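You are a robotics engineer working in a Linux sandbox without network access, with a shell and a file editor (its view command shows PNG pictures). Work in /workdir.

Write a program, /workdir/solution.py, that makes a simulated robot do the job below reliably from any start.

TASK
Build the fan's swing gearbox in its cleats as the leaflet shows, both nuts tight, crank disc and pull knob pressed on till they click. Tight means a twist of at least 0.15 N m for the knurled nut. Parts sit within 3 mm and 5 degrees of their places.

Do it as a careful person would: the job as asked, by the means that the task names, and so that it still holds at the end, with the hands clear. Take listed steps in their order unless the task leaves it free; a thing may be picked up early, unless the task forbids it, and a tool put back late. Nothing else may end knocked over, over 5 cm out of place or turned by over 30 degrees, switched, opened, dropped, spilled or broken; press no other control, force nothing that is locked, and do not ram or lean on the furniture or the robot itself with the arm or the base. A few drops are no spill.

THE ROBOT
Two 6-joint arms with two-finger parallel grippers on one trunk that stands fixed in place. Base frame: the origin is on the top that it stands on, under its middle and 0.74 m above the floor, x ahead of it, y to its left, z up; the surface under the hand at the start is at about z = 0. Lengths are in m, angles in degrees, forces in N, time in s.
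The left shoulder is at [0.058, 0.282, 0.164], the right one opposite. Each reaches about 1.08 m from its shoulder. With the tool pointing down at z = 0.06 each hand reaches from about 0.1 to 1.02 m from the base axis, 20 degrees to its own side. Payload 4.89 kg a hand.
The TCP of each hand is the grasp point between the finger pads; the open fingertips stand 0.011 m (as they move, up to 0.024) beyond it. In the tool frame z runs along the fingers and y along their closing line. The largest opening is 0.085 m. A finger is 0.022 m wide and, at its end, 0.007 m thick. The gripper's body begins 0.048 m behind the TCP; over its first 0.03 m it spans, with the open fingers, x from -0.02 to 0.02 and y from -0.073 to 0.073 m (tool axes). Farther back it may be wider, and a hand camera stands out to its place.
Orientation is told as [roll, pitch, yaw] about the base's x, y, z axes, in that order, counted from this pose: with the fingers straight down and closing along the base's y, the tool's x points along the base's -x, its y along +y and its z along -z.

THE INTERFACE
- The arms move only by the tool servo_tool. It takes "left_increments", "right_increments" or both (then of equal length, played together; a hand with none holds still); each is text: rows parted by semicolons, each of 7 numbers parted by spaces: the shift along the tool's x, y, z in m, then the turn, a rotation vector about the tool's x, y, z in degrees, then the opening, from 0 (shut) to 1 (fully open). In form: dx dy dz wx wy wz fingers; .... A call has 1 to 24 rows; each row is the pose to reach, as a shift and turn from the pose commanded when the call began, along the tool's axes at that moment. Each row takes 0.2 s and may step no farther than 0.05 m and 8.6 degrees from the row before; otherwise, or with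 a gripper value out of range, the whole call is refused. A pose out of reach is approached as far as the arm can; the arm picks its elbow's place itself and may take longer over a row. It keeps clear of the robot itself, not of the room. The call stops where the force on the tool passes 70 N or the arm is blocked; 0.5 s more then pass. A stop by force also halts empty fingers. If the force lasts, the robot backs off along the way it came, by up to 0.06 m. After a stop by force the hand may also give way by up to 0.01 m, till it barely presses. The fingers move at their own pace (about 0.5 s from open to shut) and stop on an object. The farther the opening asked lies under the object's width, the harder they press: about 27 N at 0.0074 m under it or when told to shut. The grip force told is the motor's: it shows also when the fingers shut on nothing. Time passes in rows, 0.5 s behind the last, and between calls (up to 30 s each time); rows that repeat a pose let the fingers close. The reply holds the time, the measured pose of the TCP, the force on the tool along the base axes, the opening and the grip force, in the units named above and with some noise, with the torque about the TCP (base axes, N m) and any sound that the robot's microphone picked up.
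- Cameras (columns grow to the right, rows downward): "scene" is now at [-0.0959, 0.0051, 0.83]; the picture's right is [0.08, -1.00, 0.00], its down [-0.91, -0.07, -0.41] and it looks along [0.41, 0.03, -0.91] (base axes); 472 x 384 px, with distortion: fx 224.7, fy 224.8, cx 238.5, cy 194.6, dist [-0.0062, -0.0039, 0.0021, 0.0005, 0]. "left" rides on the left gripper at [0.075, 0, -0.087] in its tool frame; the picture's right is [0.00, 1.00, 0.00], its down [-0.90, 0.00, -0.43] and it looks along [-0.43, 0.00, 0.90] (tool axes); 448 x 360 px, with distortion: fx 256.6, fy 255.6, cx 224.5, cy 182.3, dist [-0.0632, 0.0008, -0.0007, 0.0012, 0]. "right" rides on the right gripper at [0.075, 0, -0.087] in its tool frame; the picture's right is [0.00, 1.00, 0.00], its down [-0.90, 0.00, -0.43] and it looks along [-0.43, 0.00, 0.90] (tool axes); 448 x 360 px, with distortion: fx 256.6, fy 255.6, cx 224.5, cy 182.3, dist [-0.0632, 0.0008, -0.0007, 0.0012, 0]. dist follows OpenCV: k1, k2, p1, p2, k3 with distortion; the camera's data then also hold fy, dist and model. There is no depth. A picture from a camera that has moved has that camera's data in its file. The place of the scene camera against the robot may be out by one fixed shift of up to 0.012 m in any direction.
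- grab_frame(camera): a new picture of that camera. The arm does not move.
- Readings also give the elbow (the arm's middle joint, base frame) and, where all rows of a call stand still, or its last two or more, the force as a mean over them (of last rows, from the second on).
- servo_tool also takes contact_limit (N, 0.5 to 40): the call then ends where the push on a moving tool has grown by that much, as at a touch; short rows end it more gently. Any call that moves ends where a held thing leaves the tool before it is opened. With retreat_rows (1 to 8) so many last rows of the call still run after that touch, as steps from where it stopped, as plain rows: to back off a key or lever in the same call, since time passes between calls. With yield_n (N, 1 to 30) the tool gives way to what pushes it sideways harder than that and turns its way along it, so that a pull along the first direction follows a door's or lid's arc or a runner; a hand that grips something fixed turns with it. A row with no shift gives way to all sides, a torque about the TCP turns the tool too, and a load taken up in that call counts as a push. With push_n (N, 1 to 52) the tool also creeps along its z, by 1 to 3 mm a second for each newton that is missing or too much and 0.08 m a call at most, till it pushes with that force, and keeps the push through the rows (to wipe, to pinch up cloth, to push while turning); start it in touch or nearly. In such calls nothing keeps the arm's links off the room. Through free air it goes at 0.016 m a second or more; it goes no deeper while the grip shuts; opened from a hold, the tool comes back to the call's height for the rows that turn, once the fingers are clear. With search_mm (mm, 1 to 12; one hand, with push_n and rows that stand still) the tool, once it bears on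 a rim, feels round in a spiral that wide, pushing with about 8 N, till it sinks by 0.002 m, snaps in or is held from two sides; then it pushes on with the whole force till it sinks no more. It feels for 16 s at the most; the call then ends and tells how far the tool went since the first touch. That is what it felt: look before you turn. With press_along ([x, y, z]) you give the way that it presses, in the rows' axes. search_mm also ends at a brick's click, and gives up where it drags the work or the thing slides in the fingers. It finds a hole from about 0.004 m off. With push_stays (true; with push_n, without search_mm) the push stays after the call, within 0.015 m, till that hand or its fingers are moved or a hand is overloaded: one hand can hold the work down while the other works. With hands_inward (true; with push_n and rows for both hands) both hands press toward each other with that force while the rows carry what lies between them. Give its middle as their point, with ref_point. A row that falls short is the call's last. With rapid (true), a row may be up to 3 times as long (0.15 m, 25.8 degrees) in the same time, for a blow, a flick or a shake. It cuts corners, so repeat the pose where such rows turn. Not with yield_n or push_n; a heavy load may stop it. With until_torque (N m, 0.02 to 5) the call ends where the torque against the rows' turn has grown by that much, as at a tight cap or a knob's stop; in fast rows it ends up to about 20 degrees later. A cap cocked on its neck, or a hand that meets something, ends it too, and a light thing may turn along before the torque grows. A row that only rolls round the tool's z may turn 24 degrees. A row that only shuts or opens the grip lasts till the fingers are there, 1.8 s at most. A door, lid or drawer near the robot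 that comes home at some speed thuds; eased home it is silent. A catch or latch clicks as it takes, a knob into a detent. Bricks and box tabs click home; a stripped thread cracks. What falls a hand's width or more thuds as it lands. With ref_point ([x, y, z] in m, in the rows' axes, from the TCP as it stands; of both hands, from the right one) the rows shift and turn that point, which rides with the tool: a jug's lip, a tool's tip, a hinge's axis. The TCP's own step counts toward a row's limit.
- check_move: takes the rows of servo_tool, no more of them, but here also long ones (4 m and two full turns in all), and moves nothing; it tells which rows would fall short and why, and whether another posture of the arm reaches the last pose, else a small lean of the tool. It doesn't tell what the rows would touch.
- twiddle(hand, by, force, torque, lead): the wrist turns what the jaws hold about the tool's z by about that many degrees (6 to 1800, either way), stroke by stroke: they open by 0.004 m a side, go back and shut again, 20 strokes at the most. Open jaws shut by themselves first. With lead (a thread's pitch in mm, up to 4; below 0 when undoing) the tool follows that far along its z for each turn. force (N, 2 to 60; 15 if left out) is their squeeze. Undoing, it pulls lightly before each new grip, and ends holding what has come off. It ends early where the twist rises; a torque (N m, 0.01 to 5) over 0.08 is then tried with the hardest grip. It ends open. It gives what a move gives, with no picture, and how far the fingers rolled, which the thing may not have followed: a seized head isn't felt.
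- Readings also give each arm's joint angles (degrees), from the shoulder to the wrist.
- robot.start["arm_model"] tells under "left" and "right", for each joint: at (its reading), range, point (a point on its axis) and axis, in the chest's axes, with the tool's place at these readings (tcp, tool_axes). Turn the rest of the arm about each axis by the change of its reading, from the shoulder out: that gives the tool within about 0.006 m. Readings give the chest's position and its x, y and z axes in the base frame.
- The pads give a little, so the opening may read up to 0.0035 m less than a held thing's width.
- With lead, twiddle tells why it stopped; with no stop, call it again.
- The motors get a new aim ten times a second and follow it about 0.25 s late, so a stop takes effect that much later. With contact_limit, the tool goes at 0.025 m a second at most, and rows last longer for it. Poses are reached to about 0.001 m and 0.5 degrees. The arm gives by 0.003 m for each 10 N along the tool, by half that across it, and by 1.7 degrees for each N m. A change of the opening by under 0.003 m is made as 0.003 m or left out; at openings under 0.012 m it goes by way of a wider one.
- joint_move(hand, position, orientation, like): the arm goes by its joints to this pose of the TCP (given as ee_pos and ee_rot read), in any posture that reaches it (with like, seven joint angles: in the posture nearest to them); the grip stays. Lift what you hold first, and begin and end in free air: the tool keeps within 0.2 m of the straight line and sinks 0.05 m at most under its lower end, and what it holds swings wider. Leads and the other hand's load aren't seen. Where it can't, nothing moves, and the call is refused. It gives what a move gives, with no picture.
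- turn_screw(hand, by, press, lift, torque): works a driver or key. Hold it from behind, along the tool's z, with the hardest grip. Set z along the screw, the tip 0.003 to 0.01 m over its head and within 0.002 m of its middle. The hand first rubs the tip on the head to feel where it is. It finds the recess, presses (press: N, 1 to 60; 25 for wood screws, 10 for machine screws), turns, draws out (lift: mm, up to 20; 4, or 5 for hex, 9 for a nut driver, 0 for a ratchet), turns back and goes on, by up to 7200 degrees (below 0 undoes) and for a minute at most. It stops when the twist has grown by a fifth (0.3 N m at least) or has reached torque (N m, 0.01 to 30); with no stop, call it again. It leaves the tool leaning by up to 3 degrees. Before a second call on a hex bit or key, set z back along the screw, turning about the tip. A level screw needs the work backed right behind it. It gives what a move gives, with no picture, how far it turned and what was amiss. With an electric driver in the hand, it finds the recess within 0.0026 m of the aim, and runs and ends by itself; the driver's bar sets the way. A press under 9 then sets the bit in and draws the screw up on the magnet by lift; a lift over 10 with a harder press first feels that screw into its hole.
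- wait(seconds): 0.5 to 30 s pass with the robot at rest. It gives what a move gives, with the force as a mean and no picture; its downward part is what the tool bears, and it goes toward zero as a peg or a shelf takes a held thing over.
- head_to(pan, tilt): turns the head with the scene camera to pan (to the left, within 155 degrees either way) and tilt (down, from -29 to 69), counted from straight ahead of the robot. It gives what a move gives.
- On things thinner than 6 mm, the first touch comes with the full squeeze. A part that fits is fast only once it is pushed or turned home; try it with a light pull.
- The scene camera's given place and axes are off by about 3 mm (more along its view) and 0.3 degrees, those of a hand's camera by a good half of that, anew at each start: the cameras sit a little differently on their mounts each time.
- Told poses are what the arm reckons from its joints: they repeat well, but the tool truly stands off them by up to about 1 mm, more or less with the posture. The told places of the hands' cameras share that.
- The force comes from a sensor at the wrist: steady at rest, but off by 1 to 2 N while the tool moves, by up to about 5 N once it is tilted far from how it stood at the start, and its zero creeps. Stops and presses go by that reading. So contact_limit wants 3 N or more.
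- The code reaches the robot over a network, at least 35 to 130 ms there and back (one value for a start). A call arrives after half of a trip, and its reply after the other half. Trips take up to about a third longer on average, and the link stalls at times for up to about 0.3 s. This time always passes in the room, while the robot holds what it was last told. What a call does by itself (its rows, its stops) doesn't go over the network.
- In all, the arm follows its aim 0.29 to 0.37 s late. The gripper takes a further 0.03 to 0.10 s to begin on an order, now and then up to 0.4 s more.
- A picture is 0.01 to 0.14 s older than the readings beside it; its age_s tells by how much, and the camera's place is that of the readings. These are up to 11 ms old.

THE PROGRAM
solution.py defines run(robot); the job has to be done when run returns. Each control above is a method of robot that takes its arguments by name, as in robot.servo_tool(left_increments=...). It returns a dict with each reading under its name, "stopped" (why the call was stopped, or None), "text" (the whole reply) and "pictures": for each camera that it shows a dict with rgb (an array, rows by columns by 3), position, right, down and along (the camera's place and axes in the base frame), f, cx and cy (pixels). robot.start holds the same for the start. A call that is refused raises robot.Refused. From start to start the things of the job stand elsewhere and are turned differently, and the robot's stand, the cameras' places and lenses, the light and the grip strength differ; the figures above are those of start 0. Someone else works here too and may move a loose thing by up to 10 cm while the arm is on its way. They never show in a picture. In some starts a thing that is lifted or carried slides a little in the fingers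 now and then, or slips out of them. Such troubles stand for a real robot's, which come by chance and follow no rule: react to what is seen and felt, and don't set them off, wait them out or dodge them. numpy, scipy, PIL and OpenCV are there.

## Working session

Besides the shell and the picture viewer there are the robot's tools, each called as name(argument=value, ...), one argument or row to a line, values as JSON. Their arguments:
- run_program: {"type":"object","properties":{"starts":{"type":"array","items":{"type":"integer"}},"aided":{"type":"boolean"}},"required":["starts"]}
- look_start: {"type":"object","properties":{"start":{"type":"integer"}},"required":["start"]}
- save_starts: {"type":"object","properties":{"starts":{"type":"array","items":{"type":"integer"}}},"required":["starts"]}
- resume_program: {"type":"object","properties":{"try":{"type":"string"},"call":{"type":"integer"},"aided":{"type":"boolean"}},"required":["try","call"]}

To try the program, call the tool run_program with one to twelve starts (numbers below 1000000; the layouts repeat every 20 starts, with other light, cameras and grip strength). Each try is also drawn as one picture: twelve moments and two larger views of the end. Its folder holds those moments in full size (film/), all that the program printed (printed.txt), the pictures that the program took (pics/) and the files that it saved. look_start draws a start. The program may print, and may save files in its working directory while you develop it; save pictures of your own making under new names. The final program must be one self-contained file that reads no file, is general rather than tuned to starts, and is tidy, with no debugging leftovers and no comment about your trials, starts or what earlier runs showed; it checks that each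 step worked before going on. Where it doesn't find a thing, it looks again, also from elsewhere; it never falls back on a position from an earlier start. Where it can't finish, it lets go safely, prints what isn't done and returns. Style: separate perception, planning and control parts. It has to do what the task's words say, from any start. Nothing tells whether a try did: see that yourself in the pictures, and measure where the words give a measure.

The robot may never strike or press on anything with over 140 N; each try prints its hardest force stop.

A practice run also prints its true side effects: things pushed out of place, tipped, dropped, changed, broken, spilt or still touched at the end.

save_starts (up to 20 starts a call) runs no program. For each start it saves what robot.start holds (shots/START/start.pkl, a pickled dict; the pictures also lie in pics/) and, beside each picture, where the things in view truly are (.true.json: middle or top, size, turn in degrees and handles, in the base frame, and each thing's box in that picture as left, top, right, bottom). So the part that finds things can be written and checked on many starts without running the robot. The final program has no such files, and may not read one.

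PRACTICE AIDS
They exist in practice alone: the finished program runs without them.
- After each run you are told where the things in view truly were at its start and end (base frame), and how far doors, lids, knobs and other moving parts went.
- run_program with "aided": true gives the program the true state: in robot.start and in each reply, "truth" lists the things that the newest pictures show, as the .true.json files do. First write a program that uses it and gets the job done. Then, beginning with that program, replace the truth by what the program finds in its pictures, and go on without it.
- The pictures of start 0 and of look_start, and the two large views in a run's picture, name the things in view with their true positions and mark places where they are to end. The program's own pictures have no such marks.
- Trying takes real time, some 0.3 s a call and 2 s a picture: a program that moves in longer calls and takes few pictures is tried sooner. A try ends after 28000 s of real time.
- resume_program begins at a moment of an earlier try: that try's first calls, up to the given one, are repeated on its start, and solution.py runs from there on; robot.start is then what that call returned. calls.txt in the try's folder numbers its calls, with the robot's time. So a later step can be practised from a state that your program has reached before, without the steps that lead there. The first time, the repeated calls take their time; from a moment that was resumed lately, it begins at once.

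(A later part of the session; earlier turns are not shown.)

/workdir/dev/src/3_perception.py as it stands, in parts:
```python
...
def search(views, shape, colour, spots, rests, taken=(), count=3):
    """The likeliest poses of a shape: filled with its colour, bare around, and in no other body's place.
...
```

```bash
cd /workdir; for s in 1 2 3; do echo == $s; grep -v "hold d\|confirm.*TRUE\|take True" runs/018_start$s/log.txt | cut -c1-170; done
```

```text
== 1
  46 v010 discover {'cover0': [317, -85], 'gear1': [322, 189], 'knob2': [217, -120], 'disc3': [217, -60], 'nut4': [267, -185], 'nut5': [207, -185]}
  66 v010 calib [242.1  64.8  24.1] yaw -90.0 tilt 0.0 was z 23.3 [-0.1  2.3 -1.5] 9
  99 v019 discover {'cover0': [317, -85], 'gear1': [322, 189], 'knob2': [217, -121], 'disc3': [217, -60], 'nut4': [267, -185], 'nut5': [207, -185], 'shaft6': [227, 185], 
 116 v019 calib [242.   64.6  24.3] yaw -90.0 tilt 0.0 was z 23.6 [ 0.3  2.2 -1.7] 9
 158 v024   descend False foot [-31.7  -0.3  14.1] F [ 0.1 -0.2  2.7]
 172 v027 misfit worm shaft [-0.3 -0.3 -0.1] 1.0deg e0.66 case [-0.  0.] 0.0  TRUE [242, 97] z38 yaw -89 tilt 0
 208 v032   descend False foot [-31.2  19.3  23.3] F [-1.4  1.   6.1]
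 222 v035 misfit bearing block [0.4 0.1 0.6] 0.8deg e0.71 case [-0.1 -0.2] 0.2  TRUE [261, 96] z47 yaw -90 tilt 0
 260 v038 rearrange None call 212
 293 v043   descend False foot [-30.9 -18.5  23.1] F [1.  3.3 5.7]
 308 v046 misfit bearing block [-0.  -0.2  0.7] 1.0deg e0.68 case [ 0.5 -0.5] 0.1  TRUE [222, 96] z47 yaw -90 tilt 0
 349 v051   descend False foot [18.3  0.4  5.6] F [0.6 0.  1.3]
 363 v054 misfit large crank gear [ 0.4 -0.2  0.3] 0.7deg e0.66 case [ 0.5 -0.3] 0.0  TRUE [241, 46] z30 yaw -90 tilt 0
 395 v059   descend False foot [-9.7 -0.5  5. ] F [0.  0.8 3.3]
 409 v062 misfit pinion spindle [-0.1 -0.6 -0.5] 0.1deg e0.65 case [ 0.5 -0.3] 0.0  TRUE [241, 74] z29 yaw -90 tilt 0
 470 v065 rearrange None call 531
 514 v070   descend False foot [-9.8 -0.3 14.6] F [-0.4  0.5  2.6]
 527 v073 misfit worm wheel [0.2 0.5 0.3] 3.2deg e0.63 case [ 0.8 -0.5] 0.0  TRUE [242, 74] z39 yaw 0 tilt 0
 563 v078   descend False foot [-9.9  0.2 30. ] F [0.6 0.4 2.1]
 577 v081 misfit clutch ring [0.3 0.1 0.4] 2.3deg e0.77 case [ 0.2 -0.2] 0.0  TRUE [242, 74] z54 yaw 0 tilt 0
 621 v086   descend False foot [-0.8 -0.4 13. ] F [-0.4 -1.2  4.8]
 635 v089 misfit cover [ 0.1 -0.2  0.6] 0.2deg e0.74 case [-0.5 -0.3] -0.1  TRUE [242, 65] z36 yaw -90 tilt 0
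 676 v094   descend False foot [55.5  0.1 46.2] F [ 2.1 -3.7  3.6]
 742 v094    >> twiddle 695 ['fingers rolled: 1000.0']
 813 v094    >> twiddle 697 ['fingers rolled: 1080.0']
 838 v094    >> twiddle 699 ['fingers rolled: 115.0', 'stopped: the twist at the wrist rose to the torque asked for']
 852 v097 misfit knurled nut [ 0.5  0.3 -0.2] 1.5deg e0.58 case [-0.6 -0.4] -0.1  TRUE [242, 10] z66 yaw -127 tilt 0
 885 v102   descend False foot [-55.1   0.   46.4] F [ 2.1 -1.   2.6]
 948 v102    >> twiddle 741 ['fingers rolled: 990.0']
1019 v102    >> twiddle 743 ['fingers rolled: 1080.0']
1052 v102    >> twiddle 746 ['fingers rolled: 106.0', 'stopped: the twist at the wrist rose to the torque asked for']
1066 v105 misfit knurled nut [ 0.7 -0.4  0.4] 2.1deg e0.60 case [-0.7  0.3] 0.3  TRUE [242, 120] z66 yaw -116 tilt 0
1097 v110   descend False foot [18.   0.7 42.3] F [-0.1 -0.7  3.3]
1102 v110    >> servo_tool 789 ['heard: snap']
1116 v113 misfit crank disc [ 0.6 -0.   0. ] 1.9deg e0.58 case [-1.   0.3] 0.1  TRUE [243, 47] z66 yaw -88 tilt 0
1150 v118   descend False foot [-10.3   0.4  47.2] F [ 0.2 -0.8  4.3]
1154 v118    >> servo_tool 832 ['heard: snap']
1170 v121 misfit pull knob [ 0.2 -0.1  0.3] 0.7deg e0.58 case [-1.   0.5] 0.1  TRUE [242, 76] z70 yaw -90 tilt 0
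1173 v121 worm shaft, bearing block, bearing block, large crank gear, pinion spindle, worm wheel, clutch ring, cover, knurled nut, knurled nut, crank disc, pull knob, The

== 2
  42 v010 discover {'cover0': [317, -135], 'gear1': [322, 139], 'knob2': [217, -170], 'disc3': [217, -110], 'nut4': [267, -235], 'nut5': [207, -235]}
  63 v010 calib [241.9  14.7  23.5] yaw -90.0 tilt 0.0 was z 24.4 [1.8 1.8 1.5] 9
  94 v019 discover {'cover0': [317, -136], 'gear1': [322, 139], 'knob2': [217, -171], 'disc3': [217, -111], 'nut4': [267, -236], 'nut5': [207, -236], 'shaft6': [227, 135]
 111 v019 calib [242.1  14.3  24.6] yaw -90.0 tilt 0.0 was z 24.4 [ 0.5 -0.4  0.2] 9
 144 v024   descend False foot [-31.3  -0.5  13.7] F [-0.7  1.3  3.1]
 158 v027 misfit worm shaft [-0.  -0.3 -0.1] 0.6deg e0.63 case [-0.2  0.2] 0.0  TRUE [242, 46] z38 yaw -90 tilt 0
 189 v032   descend False foot [-31.1  19.7  23. ] F [-0.7  0.5  3.8]
 202 v035 misfit bearing block [0.3 0.5 0.3] 1.4deg e0.68 case [0.2 0.3] -0.2  TRUE [262, 46] z47 yaw -90 tilt 0
 233 v040   descend False foot [-31.6 -19.1  23.4] F [-0.7  0.9  5.8]
 247 v043 misfit bearing block [-0.2  0.2  0.5] 2.1deg e0.63 case [0.1 0.3] -0.2  TRUE [223, 46] z47 yaw -90 tilt 0
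 278 v048   descend False foot [18.4  0.5  5.8] F [-0.4  0.9  3.4]
 292 v051 misfit large crank gear [0.4 0.1 0.4] 0.8deg e0.55 case [0.4 0.6] -0.2  TRUE [242, -4] z30 yaw -90 tilt 0
 321 v056   descend False foot [-9.8 -0.   5.1] F [-0.6 -0.3  3. ]
 334 v059 misfit pinion spindle [-0.  -0.2 -0.4] 0.2deg e0.59 case [ 0.4 -0.2] -0.2  TRUE [242, 25] z29 yaw -90 tilt 0
 378 v064   descend False foot [-10.1   0.3  15. ] F [-0.1  0.4  2.4]
 391 v067 misfit worm wheel [ 0.4  0.9 -0. ] 2.8deg e0.60 case [ 0.4 -0.3] -0.2  TRUE [242, 24] z39 yaw -30 tilt 0
 426 v072   descend False foot [-9.5 -0.1 29.3] F [ 0.5 -1.4  1. ]
 440 v075 misfit clutch ring [-0.3 -0.2  0. ] 2.5deg e0.71 case [ 0.2 -0.1] -0.2  TRUE [242, 25] z54 yaw -180 tilt 0
 482 v080   descend False foot [ 0.6  0.  12.4] F [-2.1 -0.6  4.9]
 496 v083 misfit cover [ 0.1 -0.1  0.4] 0.1deg e0.74 case [ 1.  -0.1] -0.4  TRUE [242, 14] z36 yaw -90 tilt 0
 528 v088   descend False foot [54.4 -0.2 46.7] F [-2.3 -1.3  4.1]
 595 v088    >> twiddle 461 ['fingers rolled: 1010.0']
 658 v088    >> twiddle 463 ['fingers rolled: 920.0']
 694 v088    >> twiddle 465 ['fingers rolled: 252.0', 'stopped: the twist at the wrist rose to the torque asked for']
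 706 v091 misfit knurled nut [-0.4  0.2 -0.2] 1.2deg e0.68 case [ 0.7 -0.3] -0.5  TRUE [242, -40] z66 yaw -123 tilt 0
 738 v096   descend False foot [-55.6  -0.5  46.6] F [-3.4 -0.7  1.8]
 803 v096    >> twiddle 509 ['fingers rolled: 1000.0']
 874 v096    >> twiddle 511 ['fingers rolled: 1080.0']
 907 v096    >> twiddle 513 ['fingers rolled: 112.0', 'stopped: the twist at the wrist rose to the torque asked for']
 920 v099 misfit knurled nut [-0.4 -0.5  0. ] 1.9deg e0.60 case [1.  0.1] -0.2  TRUE [242, 70] z66 yaw -129 tilt 0
 954 v104   descend False foot [18.   0.3 42.4] F [-0.5 -0.5  0.3]
 959 v104    >> servo_tool 558 ['heard: snap']
 973 v107 misfit crank disc [-0.5  0.3 -0.4] 1.3deg e0.58 case [1.  0.2] -0.2  TRUE [243, -3] z66 yaw -89 tilt 0
1007 v112   descend False foot [-10.9  -0.3  47.3] F [-0.3 -1.6  1.6]
1011 v112    >> servo_tool 603 ['heard: snap']
1026 v115 misfit pull knob [-0.5 -0.  -0.1] 0.5deg e0.66 case [0.6 0.1] -0.2  TRUE [242, 25] z70 yaw -90 tilt 0
1030 v115 worm shaft, bearing block, bearing block, large crank gear, pinion spindle, worm wheel, clutch ring, cover, knurled nut, knurled nut, crank disc, pull knob, The

== 3
  45 v010 discover {'cover0': [267, -135], 'gear1': [271, 140], 'knob2': [167, -170], 'disc3': [167, -110], 'nut4': [217, -235], 'nut5': [156, -235]}
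  65 v010 calib [191.7  15.   23.8] yaw -90.0 tilt 0.0 was z 23.4 [0.2 0.4 2.7] 9
  98 v019 discover {'cover0': [267, -135], 'gear1': [272, 140], 'knob2': [166, -170], 'disc3': [166, -110], 'nut4': [216, -235], 'nut5': [156, -235], 'shaft6': [177, 135]
 115 v019 calib [191.6  15.1  23.9] yaw -90.0 tilt 0.0 was z 24.3 [ 1.7 -1.   3.3] 9
 153 v024   descend False foot [-31.4   0.3  13.2] F [-0.8  1.6  4.2]
 167 v027 misfit worm shaft [-0.1 -0.2 -0. ] 0.6deg e0.69 case [-0.1 -0. ] -0.0  TRUE [192, 46] z38 yaw -90 tilt 0
 198 v032   descend False foot [-32.1  19.2  23.1] F [-1.2  1.2  5.7]
 213 v035 misfit bearing block [-0.6  0.5  0.2] 1.8deg e0.69 case [-0.1 -0. ] 0.1  TRUE [211, 47] z47 yaw -90 tilt 0
 246 v040   descend False foot [-32.  -18.6  23. ] F [-0.3  0.2  4. ]
 260 v043 misfit bearing block [-0.4  0.3  0.1] 1.3deg e0.64 case [-0.5  0.1] -0.0  TRUE [173, 47] z47 yaw -89 tilt 0
 293 v048   descend False foot [18.4 -0.2  5.5] F [0.2 0.5 2.2]
 307 v051 misfit large crank gear [ 0.1 -0.2 -0.3] 0.2deg e0.61 case [-0.5 -0.2] -0.2  TRUE [191, -3] z30 yaw -90 tilt 0
 337 v056   descend True foot [-9.3  1.1 12.7] F [-0.7  0.6  0.8]
 346 v057   descend False foot [-9.4  2.3  8.1] F [ 1.5  1.4 13.2]
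 352 v058   descend False foot [-9.7  0.1  3.1] F [-0.8  0.4 -0.6]
 366 v061 misfit pinion spindle [-0.2 -0.4 -0.9] 0.4deg e0.62 case [-0.  -0.4] -0.2  TRUE [192, 25] z29 yaw -91 tilt 0
 430 v064 rearrange None call 518
 470 v069   descend False foot [-9.7  1.2 14.7] F [-1.3  1.3  6.3]
 484 v072 misfit worm wheel [ 0.4  0.7 -0.4] 1.4deg e0.64 case [-0.2 -0.1] -0.2  TRUE [192, 25] z39 yaw 180 tilt 0
 522 v077   descend False foot [-10.5  -0.1  28.9] F [-0.5  0.6  2.2]
 536 v080 misfit clutch ring [-0.1  0.1 -0.2] 1.8deg e0.77 case [-0.1 -0.3] -0.2  TRUE [192, 25] z54 yaw 0 tilt 0
 550 v083 confirm cover 3 None
 550 v083 discover {'knob0': [167, -170], 'disc1': [167, -110], 'nut2': [217, -235], 'nut3': [156, -235]}
 567 v088 discover {'knob0': [167, -170], 'disc1': [167, -110], 'nut2': [217, -235], 'nut3': [156, -235], 'cover4': [301, -224]}
 605 v093   descend False foot [-0.5 -0.1 12.8] F [-1.2 -2.2  5.4]
 619 v096 misfit cover [-0.  -0.2  0.7] 0.1deg e0.77 case [-1.1 -0.1] -0.3  TRUE [192, 16] z36 yaw -90 tilt 0
 653 v101   descend False foot [55.5  0.7 46.4] F [-0.4 -4.8  2.7]
 718 v101    >> twiddle 700 ['fingers rolled: 1000.0']
 788 v101    >> twiddle 702 ['fingers rolled: 1080.0']
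 816 v101    >> twiddle 704 ['fingers rolled: 130.0', 'stopped: the twist at the wrist rose to the torque asked for']
 829 v104 misfit knurled nut [0.1 0.4 0.5] 2.3deg e0.64 case [-0.7  0.3] -0.8  TRUE [191, -40] z66 yaw -121 tilt 0
 897 v107 rearrange None call 955
 934 v112   descend False foot [-54.5  -0.6  46.4] F [0.3 0.5 0.9]
 997 v112    >> twiddle 989 ['fingers rolled: 990.0']
1067 v112    >> twiddle 991 ['fingers rolled: 1080.0']
1092 v112    >> twiddle 993 ['fingers rolled: 107.0', 'stopped: the twist at the wrist rose to the torque asked for']
1106 v115 misfit knurled nut [ 0.9 -0.4  0.2] 2.2deg e0.68 case [-1.3  0.2] -0.7  TRUE [193, 70] z66 yaw -116 tilt 0
1140 v120   descend False foot [18.   0.4 42.6] F [-0.2 -1.3  4.1]
1144 v120    >> servo_tool 1035 ['heard: snap']
1158 v123 misfit crank disc [ 0.5 -0.   0.1] 1.0deg e0.64 case [-1.1  0. ] -0.7  TRUE [192, -2] z66 yaw -90 tilt 0
1192 v128   descend False foot [-10.2  -0.1  47.1] F [ 0.4 -0.7  3.6]
1198 v128    >> servo_tool 1080 ['heard: snap']
1213 v131 misfit pull knob [0.6 0.  0.2] 0.2deg e0.66 case [-1.  0.] -0.7  TRUE [192, 25] z70 yaw -90 tilt 0
1217 v131 worm shaft, bearing block, bearing block, large crank gear, pinion spindle, worm wheel, clutch ring, cover, knurled nut, knurled nut, crank disc, pull knob, The
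```

View /workdir/runs/018_start3/film.png

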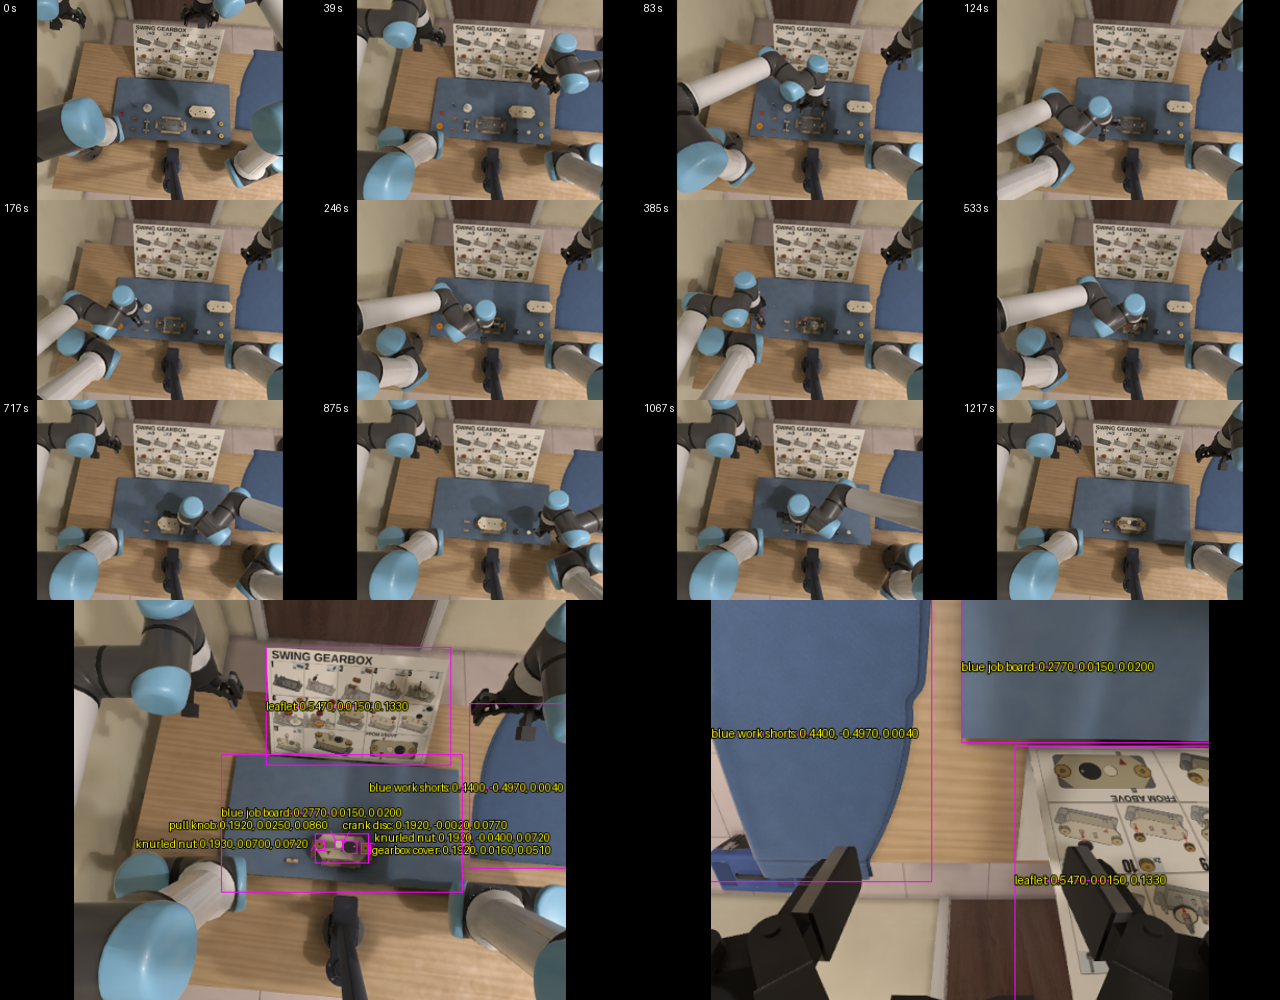

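run_program(
  starts=[5,6,7,8,9,10,11,12],
  aided=true,
)

```text
start 5: the program ran to its end; ended at 1146 s after 1067 calls; force stops 0; side effects: none; picture: runs/019_start5/film.png
truly, at the start (base frame, m): worm shaft middle [0.177, 0.135, 0.039], turned -90.0 degrees; bearing block middle [0.157, 0.2, 0.03], turned -90.0 degrees; bearing block middle [0.212, 0.2, 0.03], turned -90.0 degrees; large crank gear middle [0.272, 0.14, 0.047], turned -90.0 degrees; pinion spindle middle [0.277, 0.21, 0.05], turned -90.0 degrees; clutch ring middle [0.237, 0.27, 0.028], turned -90.0 degrees; gearbox cover middle [0.267, -0.135, 0.039], turned -90.0 degrees; knurled nut middle [0.157, -0.235, 0.031], turned -90.0 degrees; knurled nut middle [0.217, -0.235, 0.031], turned -90.0 degrees; crank disc middle [0.167, -0.11, 0.035], turned -90.0 degrees; pull knob middle [0.167, -0.17, 0.04], turned -90.0 degrees; leaflet middle [0.547, 0.015, 0.133], turned -90.0 degrees; blue job board middle [0.277, 0.015, 0.02], turned -90.0 degrees
truly, at the end (base frame, m): worm shaft middle [0.191, 0.047, 0.044], turned -89.0 degrees; bearing block middle [0.173, 0.047, 0.053], turned -90.0 degrees; bearing block middle [0.211, 0.047, 0.053], turned -90.0 degrees; large crank gear middle [0.193, -0.003, 0.053], turned -89.0 degrees; pinion spindle middle [0.192, 0.025, 0.055], turned -90.0 degrees; worm wheel middle [0.192, 0.025, 0.047], turned -179.0 degrees; clutch ring middle [0.192, 0.025, 0.058], turned -179.0 degrees; gearbox cover middle [0.192, 0.016, 0.051], turned -90.0 degrees; knurled nut middle [0.192, 0.07, 0.072], turned -120.0 degrees; knurled nut middle [0.192, -0.04, 0.072], turned -125.0 degrees; crank disc middle [0.192, -0.003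, 0.077], turned -88.0 degrees; pull knob middle [0.192, 0.025, 0.086], turned -90.0 degrees; blue work shorts middle [0.44, -0.496, 0.004], its own corners (two of the hem, then the upper outer ends) [[0.204, -0.313, 0.002], [0.203, -0.324, 0.008], [0.681, -0.442, 0.007], [0.681, -0.438, -0.002]], the middle of its top edge [0.681, -0.637, 0.0], 53% lying open; leaflet middle [0.547, 0.015, 0.133], turned -90.0 degrees; blue job board middle [0.277, 0.015, 0.02], turned -90.0 degrees
The gearbox is built.
 real 1408 cpu 38

start 6: the program ran to its end; ended at 195 s after 156 calls; force stops 0; side effects: none; picture: runs/019_start6/film.png
truly, at the start (base frame, m): worm shaft middle [0.227, 0.085, 0.039], turned -90.0 degrees; bearing block middle [0.207, 0.15, 0.03], turned -90.0 degrees; bearing block middle [0.262, 0.15, 0.03], turned -90.0 degrees; large crank gear middle [0.322, 0.09, 0.047], turned -90.0 degrees; pinion spindle middle [0.327, 0.16, 0.05], turned -90.0 degrees; worm wheel middle [0.217, 0.22, 0.032], turned -90.0 degrees; clutch ring middle [0.287, 0.22, 0.028], turned -90.0 degrees; gearbox cover middle [0.317, -0.185, 0.039], turned -90.0 degrees; knurled nut middle [0.207, -0.285, 0.031], turned -90.0 degrees; knurled nut middle [0.267, -0.285, 0.031], turned -90.0 degrees; crank disc middle [0.217, -0.16, 0.035], turned -90.0 degrees; pull knob middle [0.217, -0.22, 0.04], turned -90.0 degrees; leaflet middle [0.597, -0.035, 0.133], turned -90.0 degrees; blue job board middle [0.327, -0.035, 0.02], turned -90.0 degrees; gear case middle [0.242, -0.035, 0.05], turned -90.0 degrees
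truly, at the end (base frame, m): worm shaft middle [0.243, -0.003, 0.044], turned -90.0 degrees; bearing block middle [0.207, 0.15, 0.03], turned -90.0 degrees; bearing block middle [0.331, 0.192, 0.03], turned -119.0 degrees; large crank gear middle [0.322, 0.09, 0.047], turned -90.0 degrees; pinion spindle middle [0.327, 0.16, 0.05], turned -90.0 degrees; worm wheel middle [0.217, 0.22, 0.032], turned -90.0 degrees; clutch ring middle [0.287, 0.22, 0.028], turned -90.0 degrees; gearbox cover middle [0.317, -0.185, 0.039], turned -90.0 degrees; knurled nut middle [0.207, -0.285, 0.031], turned -90.0 degrees; knurled nut middle [0.267, -0.285, 0.031], turned -90.0 degrees; crank disc middle [0.217, -0.16, 0.035], turned -90.0 degrees; pull knob middle [0.217, -0.22, 0.04], turned -90.0 degrees; blue work shorts middle [0.49, -0.547, 0.004], its own corners (two of the hem, then the upper outer ends) [[0.254, -0.363, 0.002], [0.253, -0.374, 0.008], [0.731, -0.492, 0.007], [0.731, -0.488, -0.002]], the middle of its top edge [0.73, -0.687, 0.0], 53% lying open; leaflet middle [0.597, -0.035, 0.133], turned -90.0 degrees; blue job board middle [0.327, -0.035, 0.02], turned -90.0 degrees; gear case middle [0.242, -0.035, 0.05], turned -90.0 degrees
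Stopped: the bearing block cannot be taken where it lies.
Not done: bearing block, bearing block, large crank gear, pinion spindle, worm wheel, clutch ring, cover, knurled nut, knurled nut, crank disc, pull knob.
 real 323 cpu 22

start 7: the program ran to its end; ended at 1112 s after 802 calls; force stops 0; side effects: none; picture: runs/019_start7/film.png
truly, at the start (base frame, m): worm shaft middle [0.227, 0.085, 0.039], turned -90.0 degrees; bearing block middle [0.207, 0.15, 0.03], turned -90.0 degrees; bearing block middle [0.262, 0.15, 0.03], turned -90.0 degrees; large crank gear middle [0.322, 0.09, 0.047], turned -90.0 degrees; pinion spindle middle [0.327, 0.16, 0.05], turned -90.0 degrees; worm wheel middle [0.217, 0.22, 0.032], turned -90.0 degrees; clutch ring middle [0.287, 0.22, 0.028], turned -90.0 degrees; gearbox cover middle [0.317, -0.185, 0.039], turned -90.0 degrees; knurled nut middle [0.207, -0.285, 0.031], turned -90.0 degrees; knurled nut middle [0.267, -0.285, 0.031], turned -90.0 degrees; crank disc middle [0.217, -0.16, 0.035], turned -90.0 degrees; pull knob middle [0.217, -0.22, 0.04], turned -90.0 degrees; leaflet middle [0.597, -0.035, 0.133], turned -90.0 degrees; blue job board middle [0.327, -0.035, 0.02], turned -90.0 degrees
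truly, at the end (base frame, m): worm shaft middle [0.242, -0.003, 0.044], turned -89.0 degrees; bearing block middle [0.223, -0.003, 0.053], turned -90.0 degrees; bearing block middle [0.261, -0.003, 0.053], turned -90.0 degrees; large crank gear middle [0.242, -0.053, 0.053], turned -89.0 degrees; pinion spindle middle [0.242, -0.024, 0.055], turned -90.0 degrees; worm wheel middle [0.242, -0.025, 0.047], turned 0.0 degrees; clutch ring middle [0.242, -0.025, 0.058], turned -180.0 degrees; gearbox cover middle [0.242, -0.034, 0.051], turned -90.0 degrees; knurled nut middle [0.242, 0.02, 0.072], turned -125.0 degrees; knurled nut middle [0.242, -0.09, 0.072], turned -129.0 degrees; crank disc middle [0.242, -0.053, 0.077], turned -88.0 degrees; pull knob middle [0.242, -0.024, 0.086], turned -90.0 degrees; blue work shorts middle [0.49, -0.547, 0.004], its own corners (two of the hem, then the upper outer ends) [[0.254, -0.363, 0.002], [0.253, -0.374, 0.008], [0.731, -0.492, 0.007], [0.731, -0.488, -0.002]], the middle of its top edge [0.73, -0.687, 0.0], 53% lying open; leaflet middle [0.597, -0.035, 0.133], turned -90.0 degrees; blue job board middle [0.327, -0.035, 0.02], turned -90.0 degrees; gear case middle [0.242, -0.035, 0.05], turned -90.0 degrees
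The gearbox is built.
 real 1233 cpu 34

start 8: the program ran to its end; ended at 1070 s after 835 calls; force stops 0; side effects: none; picture: runs/019_start8/film.png
truly, at the start (base frame, m): worm shaft middle [0.227, 0.085, 0.039], turned -90.0 degrees; bearing block middle [0.207, 0.15, 0.03], turned -90.0 degrees; bearing block middle [0.262, 0.15, 0.03], turned -90.0 degrees; large crank gear middle [0.322, 0.09, 0.047], turned -90.0 degrees; pinion spindle middle [0.327, 0.16, 0.05], turned -90.0 degrees; worm wheel middle [0.217, 0.22, 0.032], turned -90.0 degrees; clutch ring middle [0.287, 0.22, 0.028], turned -90.0 degrees; gearbox cover middle [0.317, -0.185, 0.039], turned -90.0 degrees; knurled nut middle [0.207, -0.285, 0.031], turned -90.0 degrees; knurled nut middle [0.267, -0.285, 0.031], turned -90.0 degrees; crank disc middle [0.217, -0.16, 0.035], turned -90.0 degrees; pull knob middle [0.217, -0.22, 0.04], turned -90.0 degrees; leaflet middle [0.597, -0.035, 0.133], turned -90.0 degrees; blue job board middle [0.327, -0.035, 0.02], turned -90.0 degrees; gear case middle [0.242, -0.035, 0.05], turned -90.0 degrees
truly, at the end (base frame, m): worm shaft middle [0.243, -0.004, 0.044], turned -90.0 degrees; bearing block middle [0.223, -0.004, 0.053], turned -89.0 degrees; bearing block middle [0.261, -0.003, 0.053], turned -90.0 degrees; large crank gear middle [0.243, -0.053, 0.053], turned -91.0 degrees; pinion spindle middle [0.242, -0.025, 0.055], turned -90.0 degrees; worm wheel middle [0.242, -0.025, 0.047], turned -180.0 degrees; clutch ring middle [0.242, -0.025, 0.058], turned 0.0 degrees; gearbox cover middle [0.243, -0.035, 0.051], turned -90.0 degrees; knurled nut middle [0.242, 0.02, 0.072], turned -133.0 degrees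; knurled nut middle [0.243, -0.09, 0.072], turned -145.0 degrees; crank disc middle [0.243, -0.053, 0.077], turned -89.0 degrees; pull knob middle [0.243, -0.025, 0.086], turned -90.0 degrees; blue work shorts middle [0.49, -0.547, 0.004], its own corners (two of the hem, then the upper outer ends) [[0.254, -0.363, 0.002], [0.253, -0.374, 0.008], [0.731, -0.492, 0.007], [0.731, -0.488, -0.002]], the middle of its top edge [0.73, -0.687, 0.0], 53% lying open; leaflet middle [0.597, -0.035, 0.133], turned -90.0 degrees; blue job board middle [0.327, -0.035, 0.02], turned -90.0 degrees; gear case middle [0.242, -0.035, 0.05], turned -90.0 degrees
The gearbox is built.
 real 1364 cpu 35

start 9: the program ran to its end; ended at 1141 s after 811 calls; force stops 0; side effects: none; picture: runs/019_start9/film.png
truly, at the start (base frame, m): worm shaft middle [0.227, 0.085, 0.039], turned -90.0 degrees; bearing block middle [0.207, 0.15, 0.03], turned -90.0 degrees; bearing block middle [0.262, 0.15, 0.03], turned -90.0 degrees; large crank gear middle [0.322, 0.09, 0.047], turned -90.0 degrees; pinion spindle middle [0.327, 0.16, 0.05], turned -90.0 degrees; worm wheel middle [0.217, 0.22, 0.032], turned -90.0 degrees; clutch ring middle [0.287, 0.22, 0.028], turned -90.0 degrees; gearbox cover middle [0.317, -0.185, 0.039], turned -90.0 degrees; knurled nut middle [0.207, -0.285, 0.031], turned -90.0 degrees; knurled nut middle [0.267, -0.285, 0.031], turned -90.0 degrees; crank disc middle [0.217, -0.16, 0.035], turned -90.0 degrees; pull knob middle [0.217, -0.22, 0.04], turned -90.0 degrees; leaflet middle [0.597, -0.035, 0.133], turned -90.0 degrees; blue job board middle [0.327, -0.035, 0.02], turned -90.0 degrees; gear case middle [0.242, -0.035,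 0.05], turned -90.0 degrees
truly, at the end (base frame, m): worm shaft middle [0.242, -0.003, 0.044], turned -90.0 degrees; bearing block middle [0.224, -0.003, 0.053], turned -90.0 degrees; bearing block middle [0.262, -0.003, 0.053], turned -90.0 degrees; large crank gear middle [0.243, -0.053, 0.053], turned -90.0 degrees; pinion spindle middle [0.242, -0.025, 0.055], turned -89.0 degrees; worm wheel middle [0.242, -0.025, 0.047], turned -179.0 degrees; clutch ring middle [0.242, -0.025, 0.058], turned 1.0 degrees; gearbox cover middle [0.242, -0.035, 0.051], turned -90.0 degrees; knurled nut middle [0.242, 0.02, 0.072], turned -119.0 degrees; knurled nut middle [0.242, -0.09, 0.072], turned -121.0 degrees; crank disc middle [0.243, -0.053, 0.077], turned -89.0 degrees; pull knob middle [0.242, -0.025, 0.086], turned -90.0 degrees; blue work shorts middle [0.49, -0.547, 0.004], its own corners (two of the hem, then the upper outer ends) [[0.254, -0.363, 0.002], [0.253, -0.374, 0.008], [0.731, -0.492, 0.007], [0.731, -0.488, -0.002]], the middle of its top edge [0.73, -0.687, 0.0], 53% lying open; leaflet middle [0.597, -0.035, 0.133], turned -90.0 degrees; blue job board middle [0.327, -0.035, 0.02], turned -90.0 degrees; gear case middle [0.242, -0.035, 0.05], turned -90.0 degrees
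The gearbox is built.
 real 1260 cpu 34

start 10: the program ran to its end; ended at 1052 s after 803 calls; force stops 0; side effects: none; picture: runs/019_start10/film.png
truly, at the start (base frame, m): worm shaft middle [0.227, 0.085, 0.039], turned -90.0 degrees; bearing block middle [0.207, 0.15, 0.03], turned -90.0 degrees; bearing block middle [0.262, 0.15, 0.03], turned -90.0 degrees; large crank gear middle [0.322, 0.09, 0.047], turned -90.0 degrees; pinion spindle middle [0.327, 0.16, 0.05], turned -90.0 degrees; worm wheel middle [0.217, 0.22, 0.032], turned -90.0 degrees; clutch ring middle [0.287, 0.22, 0.028], turned -90.0 degrees; gearbox cover middle [0.317, -0.185, 0.039], turned -90.0 degrees; knurled nut middle [0.207, -0.285, 0.031], turned -90.0 degrees; knurled nut middle [0.267, -0.285, 0.031], turned -90.0 degrees; crank disc middle [0.217, -0.16, 0.035], turned -90.0 degrees; pull knob middle [0.217, -0.22, 0.04], turned -90.0 degrees; leaflet middle [0.597, -0.035, 0.133], turned -90.0 degrees; blue job board middle [0.327, -0.035, 0.02], turned -90.0 degrees; gear case middle [0.242, -0.035, 0.05], turned -90.0 degrees
truly, at the end (base frame, m): worm shaft middle [0.242, -0.003, 0.044], turned -90.0 degrees; bearing block middle [0.223, -0.004, 0.053], turned -90.0 degrees; bearing block middle [0.261, -0.003, 0.053], turned -90.0 degrees; large crank gear middle [0.243, -0.053, 0.053], turned -89.0 degrees; pinion spindle middle [0.242, -0.025, 0.055], turned -90.0 degrees; worm wheel middle [0.242, -0.025, 0.047], turned 0.0 degrees; clutch ring middle [0.242, -0.025, 0.058], turned 0.0 degrees; gearbox cover middle [0.243, -0.035, 0.051], turned -90.0 degrees; knurled nut middle [0.242, 0.02, 0.072], turned -122.0 degrees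; knurled nut middle [0.243, -0.09, 0.072], turned -124.0 degrees; crank disc middle [0.243, -0.053, 0.077], turned -88.0 degrees; pull knob middle [0.242, -0.025, 0.086], turned -90.0 degrees; blue work shorts middle [0.49, -0.547, 0.004], its own corners (two of the hem, then the upper outer ends) [[0.254, -0.363, 0.002], [0.253, -0.374, 0.008], [0.731, -0.492, 0.007], [0.731, -0.488, -0.002]], the middle of its top edge [0.73, -0.687, 0.0], 53% lying open; leaflet middle [0.597, -0.035, 0.133], turned -90.0 degrees; blue job board middle [0.327, -0.035, 0.02], turned -90.0 degrees; gear case middle [0.242, -0.035, 0.05], turned -90.0 degrees
The gearbox is built.
 real 1333 cpu 35

start 11: the program ran to its end; ended at 477 s after 404 calls; force stops 0; side effects: none; picture: runs/019_start11/film.png
truly, at the start (base frame, m): worm shaft middle [0.227, 0.085, 0.039], turned -90.0 degrees; bearing block middle [0.207, 0.15, 0.03], turned -90.0 degrees; bearing block middle [0.262, 0.15, 0.03], turned -90.0 degrees; large crank gear middle [0.322, 0.09, 0.047], turned -90.0 degrees; pinion spindle middle [0.327, 0.16, 0.05], turned -90.0 degrees; worm wheel middle [0.217, 0.22, 0.032], turned -90.0 degrees; clutch ring middle [0.287, 0.22, 0.028], turned -90.0 degrees; gearbox cover middle [0.317, -0.185, 0.039], turned -90.0 degrees; knurled nut middle [0.207, -0.285, 0.031], turned -90.0 degrees; knurled nut middle [0.267, -0.285, 0.031], turned -90.0 degrees; crank disc middle [0.217, -0.16, 0.035], turned -90.0 degrees; pull knob middle [0.217, -0.22, 0.04], turned -90.0 degrees; leaflet middle [0.597, -0.035, 0.133], turned -90.0 degrees; blue job board middle [0.327, -0.035, 0.02], turned -90.0 degrees; blue work shorts middle [0.49, -0.547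, 0.004], its own corners (two of the hem, then the upper outer ends) [[0.254, -0.363, 0.002], [0.253, -0.374, 0.008], [0.731, -0.492, 0.007], [0.731, -0.488, -0.002]], the middle of its top edge [0.73, -0.687, 0.0], 53% lying open; gear case middle [0.242, -0.035, 0.05], turned -90.0 degrees
truly, at the end (base frame, m): worm shaft middle [0.243, -0.004, 0.044], turned -90.0 degrees; bearing block middle [0.224, -0.003, 0.053], turned -90.0 degrees; bearing block middle [0.262, -0.004, 0.053], turned -90.0 degrees; large crank gear middle [0.322, 0.09, 0.047], turned -90.0 degrees; pinion spindle middle [0.327, 0.16, 0.05], turned -90.0 degrees; worm wheel middle [0.217, 0.22, 0.032], turned -90.0 degrees; clutch ring middle [0.287, 0.22, 0.028], turned -90.0 degrees; gearbox cover middle [0.317, -0.185, 0.039], turned -90.0 degrees; knurled nut middle [0.207, -0.285, 0.031], turned -90.0 degrees; knurled nut middle [0.267, -0.285, 0.031], turned -90.0 degrees; crank disc middle [0.217, -0.16, 0.035], turned -90.0 degrees; pull knob middle [0.217, -0.22, 0.04], turned -90.0 degrees; blue work shorts middle [0.49, -0.547, 0.004], its own corners (two of the hem, then the upper outer ends) [[0.254, -0.363, 0.002], [0.253, -0.374, 0.008], [0.731, -0.492, 0.007], [0.731, -0.488, -0.002]], the middle of its top edge [0.73, -0.687, 0.0], 53% lying open; leaflet middle [0.597, -0.035, 0.133], turned -90.0 degrees; blue job board middle [0.327, -0.035, 0.02], turned -90.0 degrees; gear case middle [0.242, -0.035, 0.05], turned -90.0 degrees
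Stopped: the large crank gear was not found.
Not done: large crank gear, pinion spindle, worm wheel, clutch ring, cover, knurled nut, knurled nut, crank disc, pull knob.
 real 759 cpu 27

start 12: the program ran to its end; ended at 1133 s after 811 calls; force stops 0; side effects: none; picture: runs/019_start12/film.png
truly, at the start (base frame, m): worm shaft middle [0.227, 0.085, 0.039], turned -90.0 degrees; bearing block middle [0.207, 0.15, 0.03], turned -90.0 degrees; bearing block middle [0.262, 0.15, 0.03], turned -90.0 degrees; large crank gear middle [0.322, 0.09, 0.047], turned -90.0 degrees; pinion spindle middle [0.327, 0.16, 0.05], turned -90.0 degrees; worm wheel middle [0.217, 0.22, 0.032], turned -90.0 degrees; clutch ring middle [0.287, 0.22, 0.028], turned -90.0 degrees; gearbox cover middle [0.317, -0.185, 0.039], turned -90.0 degrees; knurled nut middle [0.207, -0.285, 0.031], turned -90.0 degrees; knurled nut middle [0.267, -0.285, 0.031], turned -90.0 degrees; crank disc middle [0.217, -0.16, 0.035], turned -90.0 degrees; pull knob middle [0.217, -0.22, 0.04], turned -90.0 degrees; leaflet middle [0.597, -0.035, 0.133], turned -90.0 degrees; blue job board middle [0.327, -0.035, 0.02], turned -90.0 degrees; blue work shorts middle [0.49, -0.547, 0.004], its own corners (two of the hem, then the upper outer ends) [[0.254, -0.363, 0.002], [0.253, -0.374, 0.008], [0.731, -0.492, 0.007], [0.731, -0.488, -0.002]], the middle of its top edge [0.73, -0.687, 0.0], 53% lying open
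truly, at the end (base frame, m): worm shaft middle [0.242, -0.003, 0.044], turned -89.0 degrees; bearing block middle [0.261, -0.003, 0.053], turned -89.0 degrees; bearing block middle [0.223, -0.003, 0.053], turned -90.0 degrees; large crank gear middle [0.242, -0.052, 0.053], turned -90.0 degrees; pinion spindle middle [0.242, -0.025, 0.055], turned -90.0 degrees; worm wheel middle [0.242, -0.025, 0.047], turned -180.0 degrees; clutch ring middle [0.242, -0.025, 0.058], turned 180.0 degrees; gearbox cover middle [0.242, -0.034, 0.051], turned -90.0 degrees; knurled nut middle [0.242, 0.02, 0.072], turned -125.0 degrees; knurled nut middle [0.243, -0.09, 0.072], turned -125.0 degrees; crank disc middle [0.242, -0.052, 0.077], turned -88.0 degrees; pull knob middle [0.242, -0.025, 0.086], turned -90.0 degrees; blue work shorts middle [0.49, -0.547, 0.004], its own corners (two of the hem, then the upper outer ends) [[0.254, -0.363, 0.002], [0.253, -0.374, 0.008], [0.731, -0.492, 0.007], [0.731, -0.488, -0.002]], the middle of its top edge [0.73, -0.687, 0.0], 53% lying open; leaflet middle [0.597, -0.035, 0.133], turned -90.0 degrees; blue job board middle [0.327, -0.035, 0.02], turned -90.0 degrees; gear case middle [0.242, -0.035, 0.05], turned -89.0 degrees
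The gearbox is built.
 real 1433 cpu 35
```

```bash
cd /workdir; cat > dev/odd.py <<'E'
import sys,re,numpy as np
# prints only the unusual lines of logs
for run in sys.argv[1:]:
    print('==',run); nd=0
    for l in open(run+'/log.txt'):
        l=l.rstrip(); v=[float(x) for m in re.findall(r'\[([-\d. e]+)\]',l) for x in m.split()]
        e=re.search(r' e(\d\.\d\d)',l); e=float(e.group(1)) if e else 1
        if 'hold d' in l: odd=max(map(abs,v[:3]))>1.6 or max(map(abs,v[3:6]))>4.5 or e<0.45
        elif 'misfit' in l: odd='None' in l or np.linalg.norm(v[:3])>1.3 or e<0.48 or float(re.search(r'([\d.]+)deg',l).group(1))>3.3
        elif 'confirm' in l: odd='None' in l or e<0.48 or float(re.search(r' c([\d.]+)',l).group(1))<0.42 or float(re.search(r' b([\d.]+)',l).group(1))<0.6
        elif 'descend' in l: nd+=1; odd='True' in l or nd>1 or v[-1]>9
        elif 'take' in l: nd=0; odd='take True' not in l
        elif 'discover' in l: odd=int(l[6:9] if l[5]=='v' else 99)>19
        elif 'calib' in l: odd=False
        elif '>>' in l: odd=not re.search(r"\['fingers rolled: (9\d\d|10\d\d).0'\]|\['heard: snap'\]|\d\.0', 'stopped: the twist at the wrist rose to the torque asked",l)
        elif 'built' in l or not l: odd=False
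        else: odd=True
        if odd: print(l[:200])
E
python dev/odd.py runs/019_start{5,6,7,8,9,10,11,12}
```

```text
== runs/019_start5
 282 v046 take False yaw 0 -> -0 hold [ 0.   0.  42.1] w 19.6 call 229
 282 v046 put_aside None call 229
 292 v049 confirm large crank gear 3 None
 292 v049 discover {'cover0': [267, -135], 'knob1': [167, -170], 'disc2': [167, -110], 'nut3': [217, -235], 'nut4': [157, -235], 'spindle5': [277, 210], 'wheel6': [167, 270], 'ring7': [237, 270], 'gea
 430 v068 rearrange None call 534
 838 v102 rearrange None call 930
== runs/019_start6
 146 v023   hold d [ 0.1 -0.1 -0. ] [ 0.6  0.  -0.3] e0.41 est [226.8  85.   60.5] yaw 89.7 tilt 0.5  TRUE [226, 85] z60 yaw -90 tilt 0
 182 v030 confirm bearing block 3 None
 182 v030 discover {'cover0': [317, -185], 'gear1': [322, 90], 'knob2': [217, -220], 'disc3': [217, -160], 'nut4': [267, -285], 'nut5': [207, -285], 'spindle6': [327, 160], 'wheel7': [217, 220], 'bloc
 195 v033 worm shaft, Stopped: the bearing block cannot be taken where it lies.
Not done: bearing block, bearing block, large crank gear, pinion spindle, worm wheel, clutch ring, cover, knurled nut, knurled nut, crank disc, pull knob.
== runs/019_start7
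 797 v094 rearrange None call 663
== runs/019_start8
 334 v059 misfit pinion spindle [ 0.4 -0.1 -1.5] 0.7deg e0.59 case [0.  0.6] 0.0  TRUE [243, -25] z29 yaw -90 tilt 0
 494 v086 confirm knurled nut 3 [ 267.  -284.8   23.9] yaw -0.0 tilt 0.0 e0.43 c0.56 b1.00 TRUE [322, -304] z24 yaw -116 tilt 0
 512 v086 take False yaw 0 -> 0 hold [ 0.   0.  27.8] w 28.1 call 431
 512 v086 put_aside None call 431
 521 v089 confirm knurled nut 3 None
 521 v089 discover {'knob0': [217, -220], 'disc1': [217, -160], 'nut2': [207, -285], 'nut3': [322, -304]}
 776 v100 rearrange None call 700
== runs/019_start9
 814 v094 rearrange None call 675
== runs/019_start10
 752 v094 rearrange None call 669
== runs/019_start11
 138 v023   hold d [-0.5  0.  -0.1] [-0.2  0.  -0.2] e0.44 est [226.5  85.3  60.7] yaw 90.1 tilt 0.3  TRUE [227, 85] z60 yaw -90 tilt 0
 190 v030 take False yaw -0 -> -0 hold [ 0.   0.  26.8] w 27.2 call 150
 190 v030 put_aside None call 150
 199 v033 confirm bearing block 3 None
 199 v033 discover {'cover0': [317, -185], 'gear1': [322, 90], 'knob2': [217, -220], 'disc3': [217, -160], 'nut4': [267, -285], 'nut5': [207, -285], 'spindle6': [327, 159], 'wheel7': [216, 219], 'bloc
 208 v036 confirm bearing block 3 [288.   87.3  24.1] yaw 102.8 tilt 0.0 e0.39 c0.67 b0.83 TRUE [290, 88] z24 yaw -90 tilt 0
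 225 v037   hold d [0.3 0.  0. ] [-0.3  2.2 -0. ] e0.34 est [288.4  87.   51.1] yaw 102.8 tilt 2.3  TRUE [291, 87] z51 yaw -90 tilt 0
 227 v038   hold d [ 0.3 -0.   0. ] [ 0.4  0.7 -0.1] e0.44 est [260.   -3.1  65.1] yaw 90.1 tilt 1.0  TRUE [262, -4] z65 yaw -103 tilt 2
 231 v038   descend True foot [-31.3  19.6  28.6] F [0.5 0.  0. ]
 232 v039   hold d [-0.3  0.  -0. ] [-0.3  1.4  0.1] e0.28 est [261.8  -3.4  58.6] yaw 90.0 tilt 1.6  TRUE [263, -4] z59 yaw -102 tilt 2
 237 v039   descend True foot [-30.9  19.   28.7] F [ 1.1 -0.5  0.4]
 238 v040   hold d [-0.4  0.1 -0. ] [-0.8  0.3  0.3] e0.31 est [260.2  -3.4  58.4] yaw 89.8 tilt 1.0  TRUE [261, -4] z59 yaw -102 tilt 2
 242 v040   descend True foot [-31.5  20.1  28.8] F [ 0.5 -0.2  1.4]
 243 v041   hold d [-0.2  0.1 -0. ] [-0.9 -0.3  0.3] e0.35 est [261.8  -3.4  58.5] yaw 89.6 tilt 1.2  TRUE [263, -4] z59 yaw -102 tilt 2
 248 v041   descend True foot [-31.3  18.3  28.3] F [0.  0.3 1.6]
 250 v042   hold d [-0.2  0.  -0. ] [ 0.2 -0.1  0. ] e0.31 est [259.9  -4.4  58.4] yaw 90.1 tilt 0.6  TRUE [261, -5] z59 yaw -101 tilt 1
 254 v042   descend True foot [-32.   18.7  28.1] F [0.1 0.  1. ]
 255 v043   hold d [ 0.1 -0.1 -0. ] [-0.1  0.6 -0.1] e0.31 est [259.7  -2.6  58.3] yaw 90.1 tilt 0.7  TRUE [261, -3] z59 yaw -101 tilt 0
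 263 v043   descend True foot [-30.8  18.4  28.3] F [0.4 0.5 1.4]
 264 v044   hold d [ 0.1 -0.   0. ] [ 0.3  0.5 -0.1] e0.29 est [258.7  -4.7  58.4] yaw 90.2 tilt 0.8  TRUE [260, -5] z59 yaw -101 tilt 1
 270 v044   descend True foot [-32.   21.7  28. ] F [ 0.  -0.2  1.1]
 271 v045   hold d [-0.4 -0.3 -0.1] [ 1.1  2.5 -0.5] e0.34 est [263.7  -2.9  59. ] yaw 90.6 tilt 2.8  TRUE [264, -3] z60 yaw -101 tilt 5
 276 v045   descend True foot [-30.   17.1  27.9] F [ 0.  -0.8  1.5]
 277 v046   hold d [-0.2 -0.  -0.1] [ 0.6  1.9 -0.1] e0.39 est [258.1  -4.6  59.4] yaw 90.1 tilt 2.1  TRUE [258, -5] z61 yaw -101 tilt 3
 284 v046   descend True foot [-33.2  18.2  27.9] F [ 0.4 -0.5  1.2]
 285 v047   hold d [ 0.4 -0.1 -0.1] [ 1.3  2.9 -0.4] e0.44 est [259.4  -2.1  58.5] yaw 90.3 tilt 2.8  TRUE [259, -2] z60 yaw -101 tilt 0
 292 v047   descend True foot [-29.3  19.9  28. ] F [ 0.5 -0.4  1.6]
 294 v048   hold d [ 0.3 -0.  -0. ] [-0.   1.1 -0.1] e0.43 est [261.2  -5.8  58.2] yaw 89.9 tilt 1.0  TRUE [262, -6] z60 yaw -101 tilt 3
 299 v048   descend True foot [-30.   21.4  27.6] F [ 0.7 -0.1  1.1]
 300 v049   hold d [-0.  -0.1 -0.1] [ 0.7  2.8 -0.3] e0.44 est [262.9  -5.1  58.6] yaw 90.2 tilt 2.8  TRUE [263, -5] z61 yaw -101 tilt 1
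 308 v049   descend True foot [-32.2  17.6  27.7] F [ 0.7 -0.2  1.9]
 309 v049 lower False call 250
 319 v049 put_aside None call 257
 420 v068 confirm large crank gear 3 None
 420 v068 discover {'cover0': [317, -185], 'knob1': [217, -220], 'disc2': [217, -160], 'nut3': [267, -285], 'nut4': [207, -285], 'spindle5': [327, 159], 'wheel6': [216, 219], 'ring7': [286, 219]}
 435 v073 discover {'cover0': [317, -185], 'knob1': [217, -220], 'disc2': [217, -160], 'nut3': [267, -285], 'nut4': [207, -285], 'spindle5': [327, 159], 'wheel6': [216, 219], 'ring7': [286, 219], 'gea
 443 v076 confirm large crank gear 3 None
 443 v076 discover {'cover0': [317, -185], 'knob1': [217, -220], 'disc2': [217, -160], 'nut3': [267, -285], 'nut4': [207, -285], 'spindle5': [327, 159], 'wheel6': [216, 219], 'ring7': [286, 219]}
 462 v081 discover {'cover0': [318, -185], 'knob1': [218, -220], 'disc2': [218, -160], 'nut3': [268, -285], 'nut4': [208, -285], 'spindle5': [328, 159], 'wheel6': [218, 219], 'ring7': [288, 220], 'gea
 474 v084 confirm large crank gear 3 None
 474 v084 discover {'cover0': [317, -185], 'knob1': [217, -220], 'disc2': [217, -160], 'nut3': [267, -285], 'nut4': [207, -285], 'spindle5': [327, 159], 'wheel6': [216, 219], 'ring7': [286, 219]}
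 477 v084 worm shaft, bearing block, bearing block, Stopped: the large crank gear was not found.
Not done: large crank gear, pinion spindle, worm wheel, clutch ring, cover, knurled nut, knurled nut, crank disc, pull knob.
== runs/019_start12
 204 v032   descend True foot [-31.4  19.5  28.1] F [0.1 1.2 0.2]
 214 v033   descend False foot [-32.2  18.8  23.1] F [0.1 1.6 3.5]
 350 v056   hold d [-1.8  0.3 -0. ] [-0.3 -2.5 -0. ] e0.70 est [328.2 159.8  51.1] yaw -0.1 tilt 2.5  TRUE [326, 160] z51 yaw -90 tilt 0
 814 v095 rearrange None call 673
 846 v100   descend False foot [-54.9   0.2  49. ] F [-2.9 -3.4 10.1]
 851 v101   descend False foot [-54.3   0.1  46.4] F [-2.1 -0.5  3.3]
```

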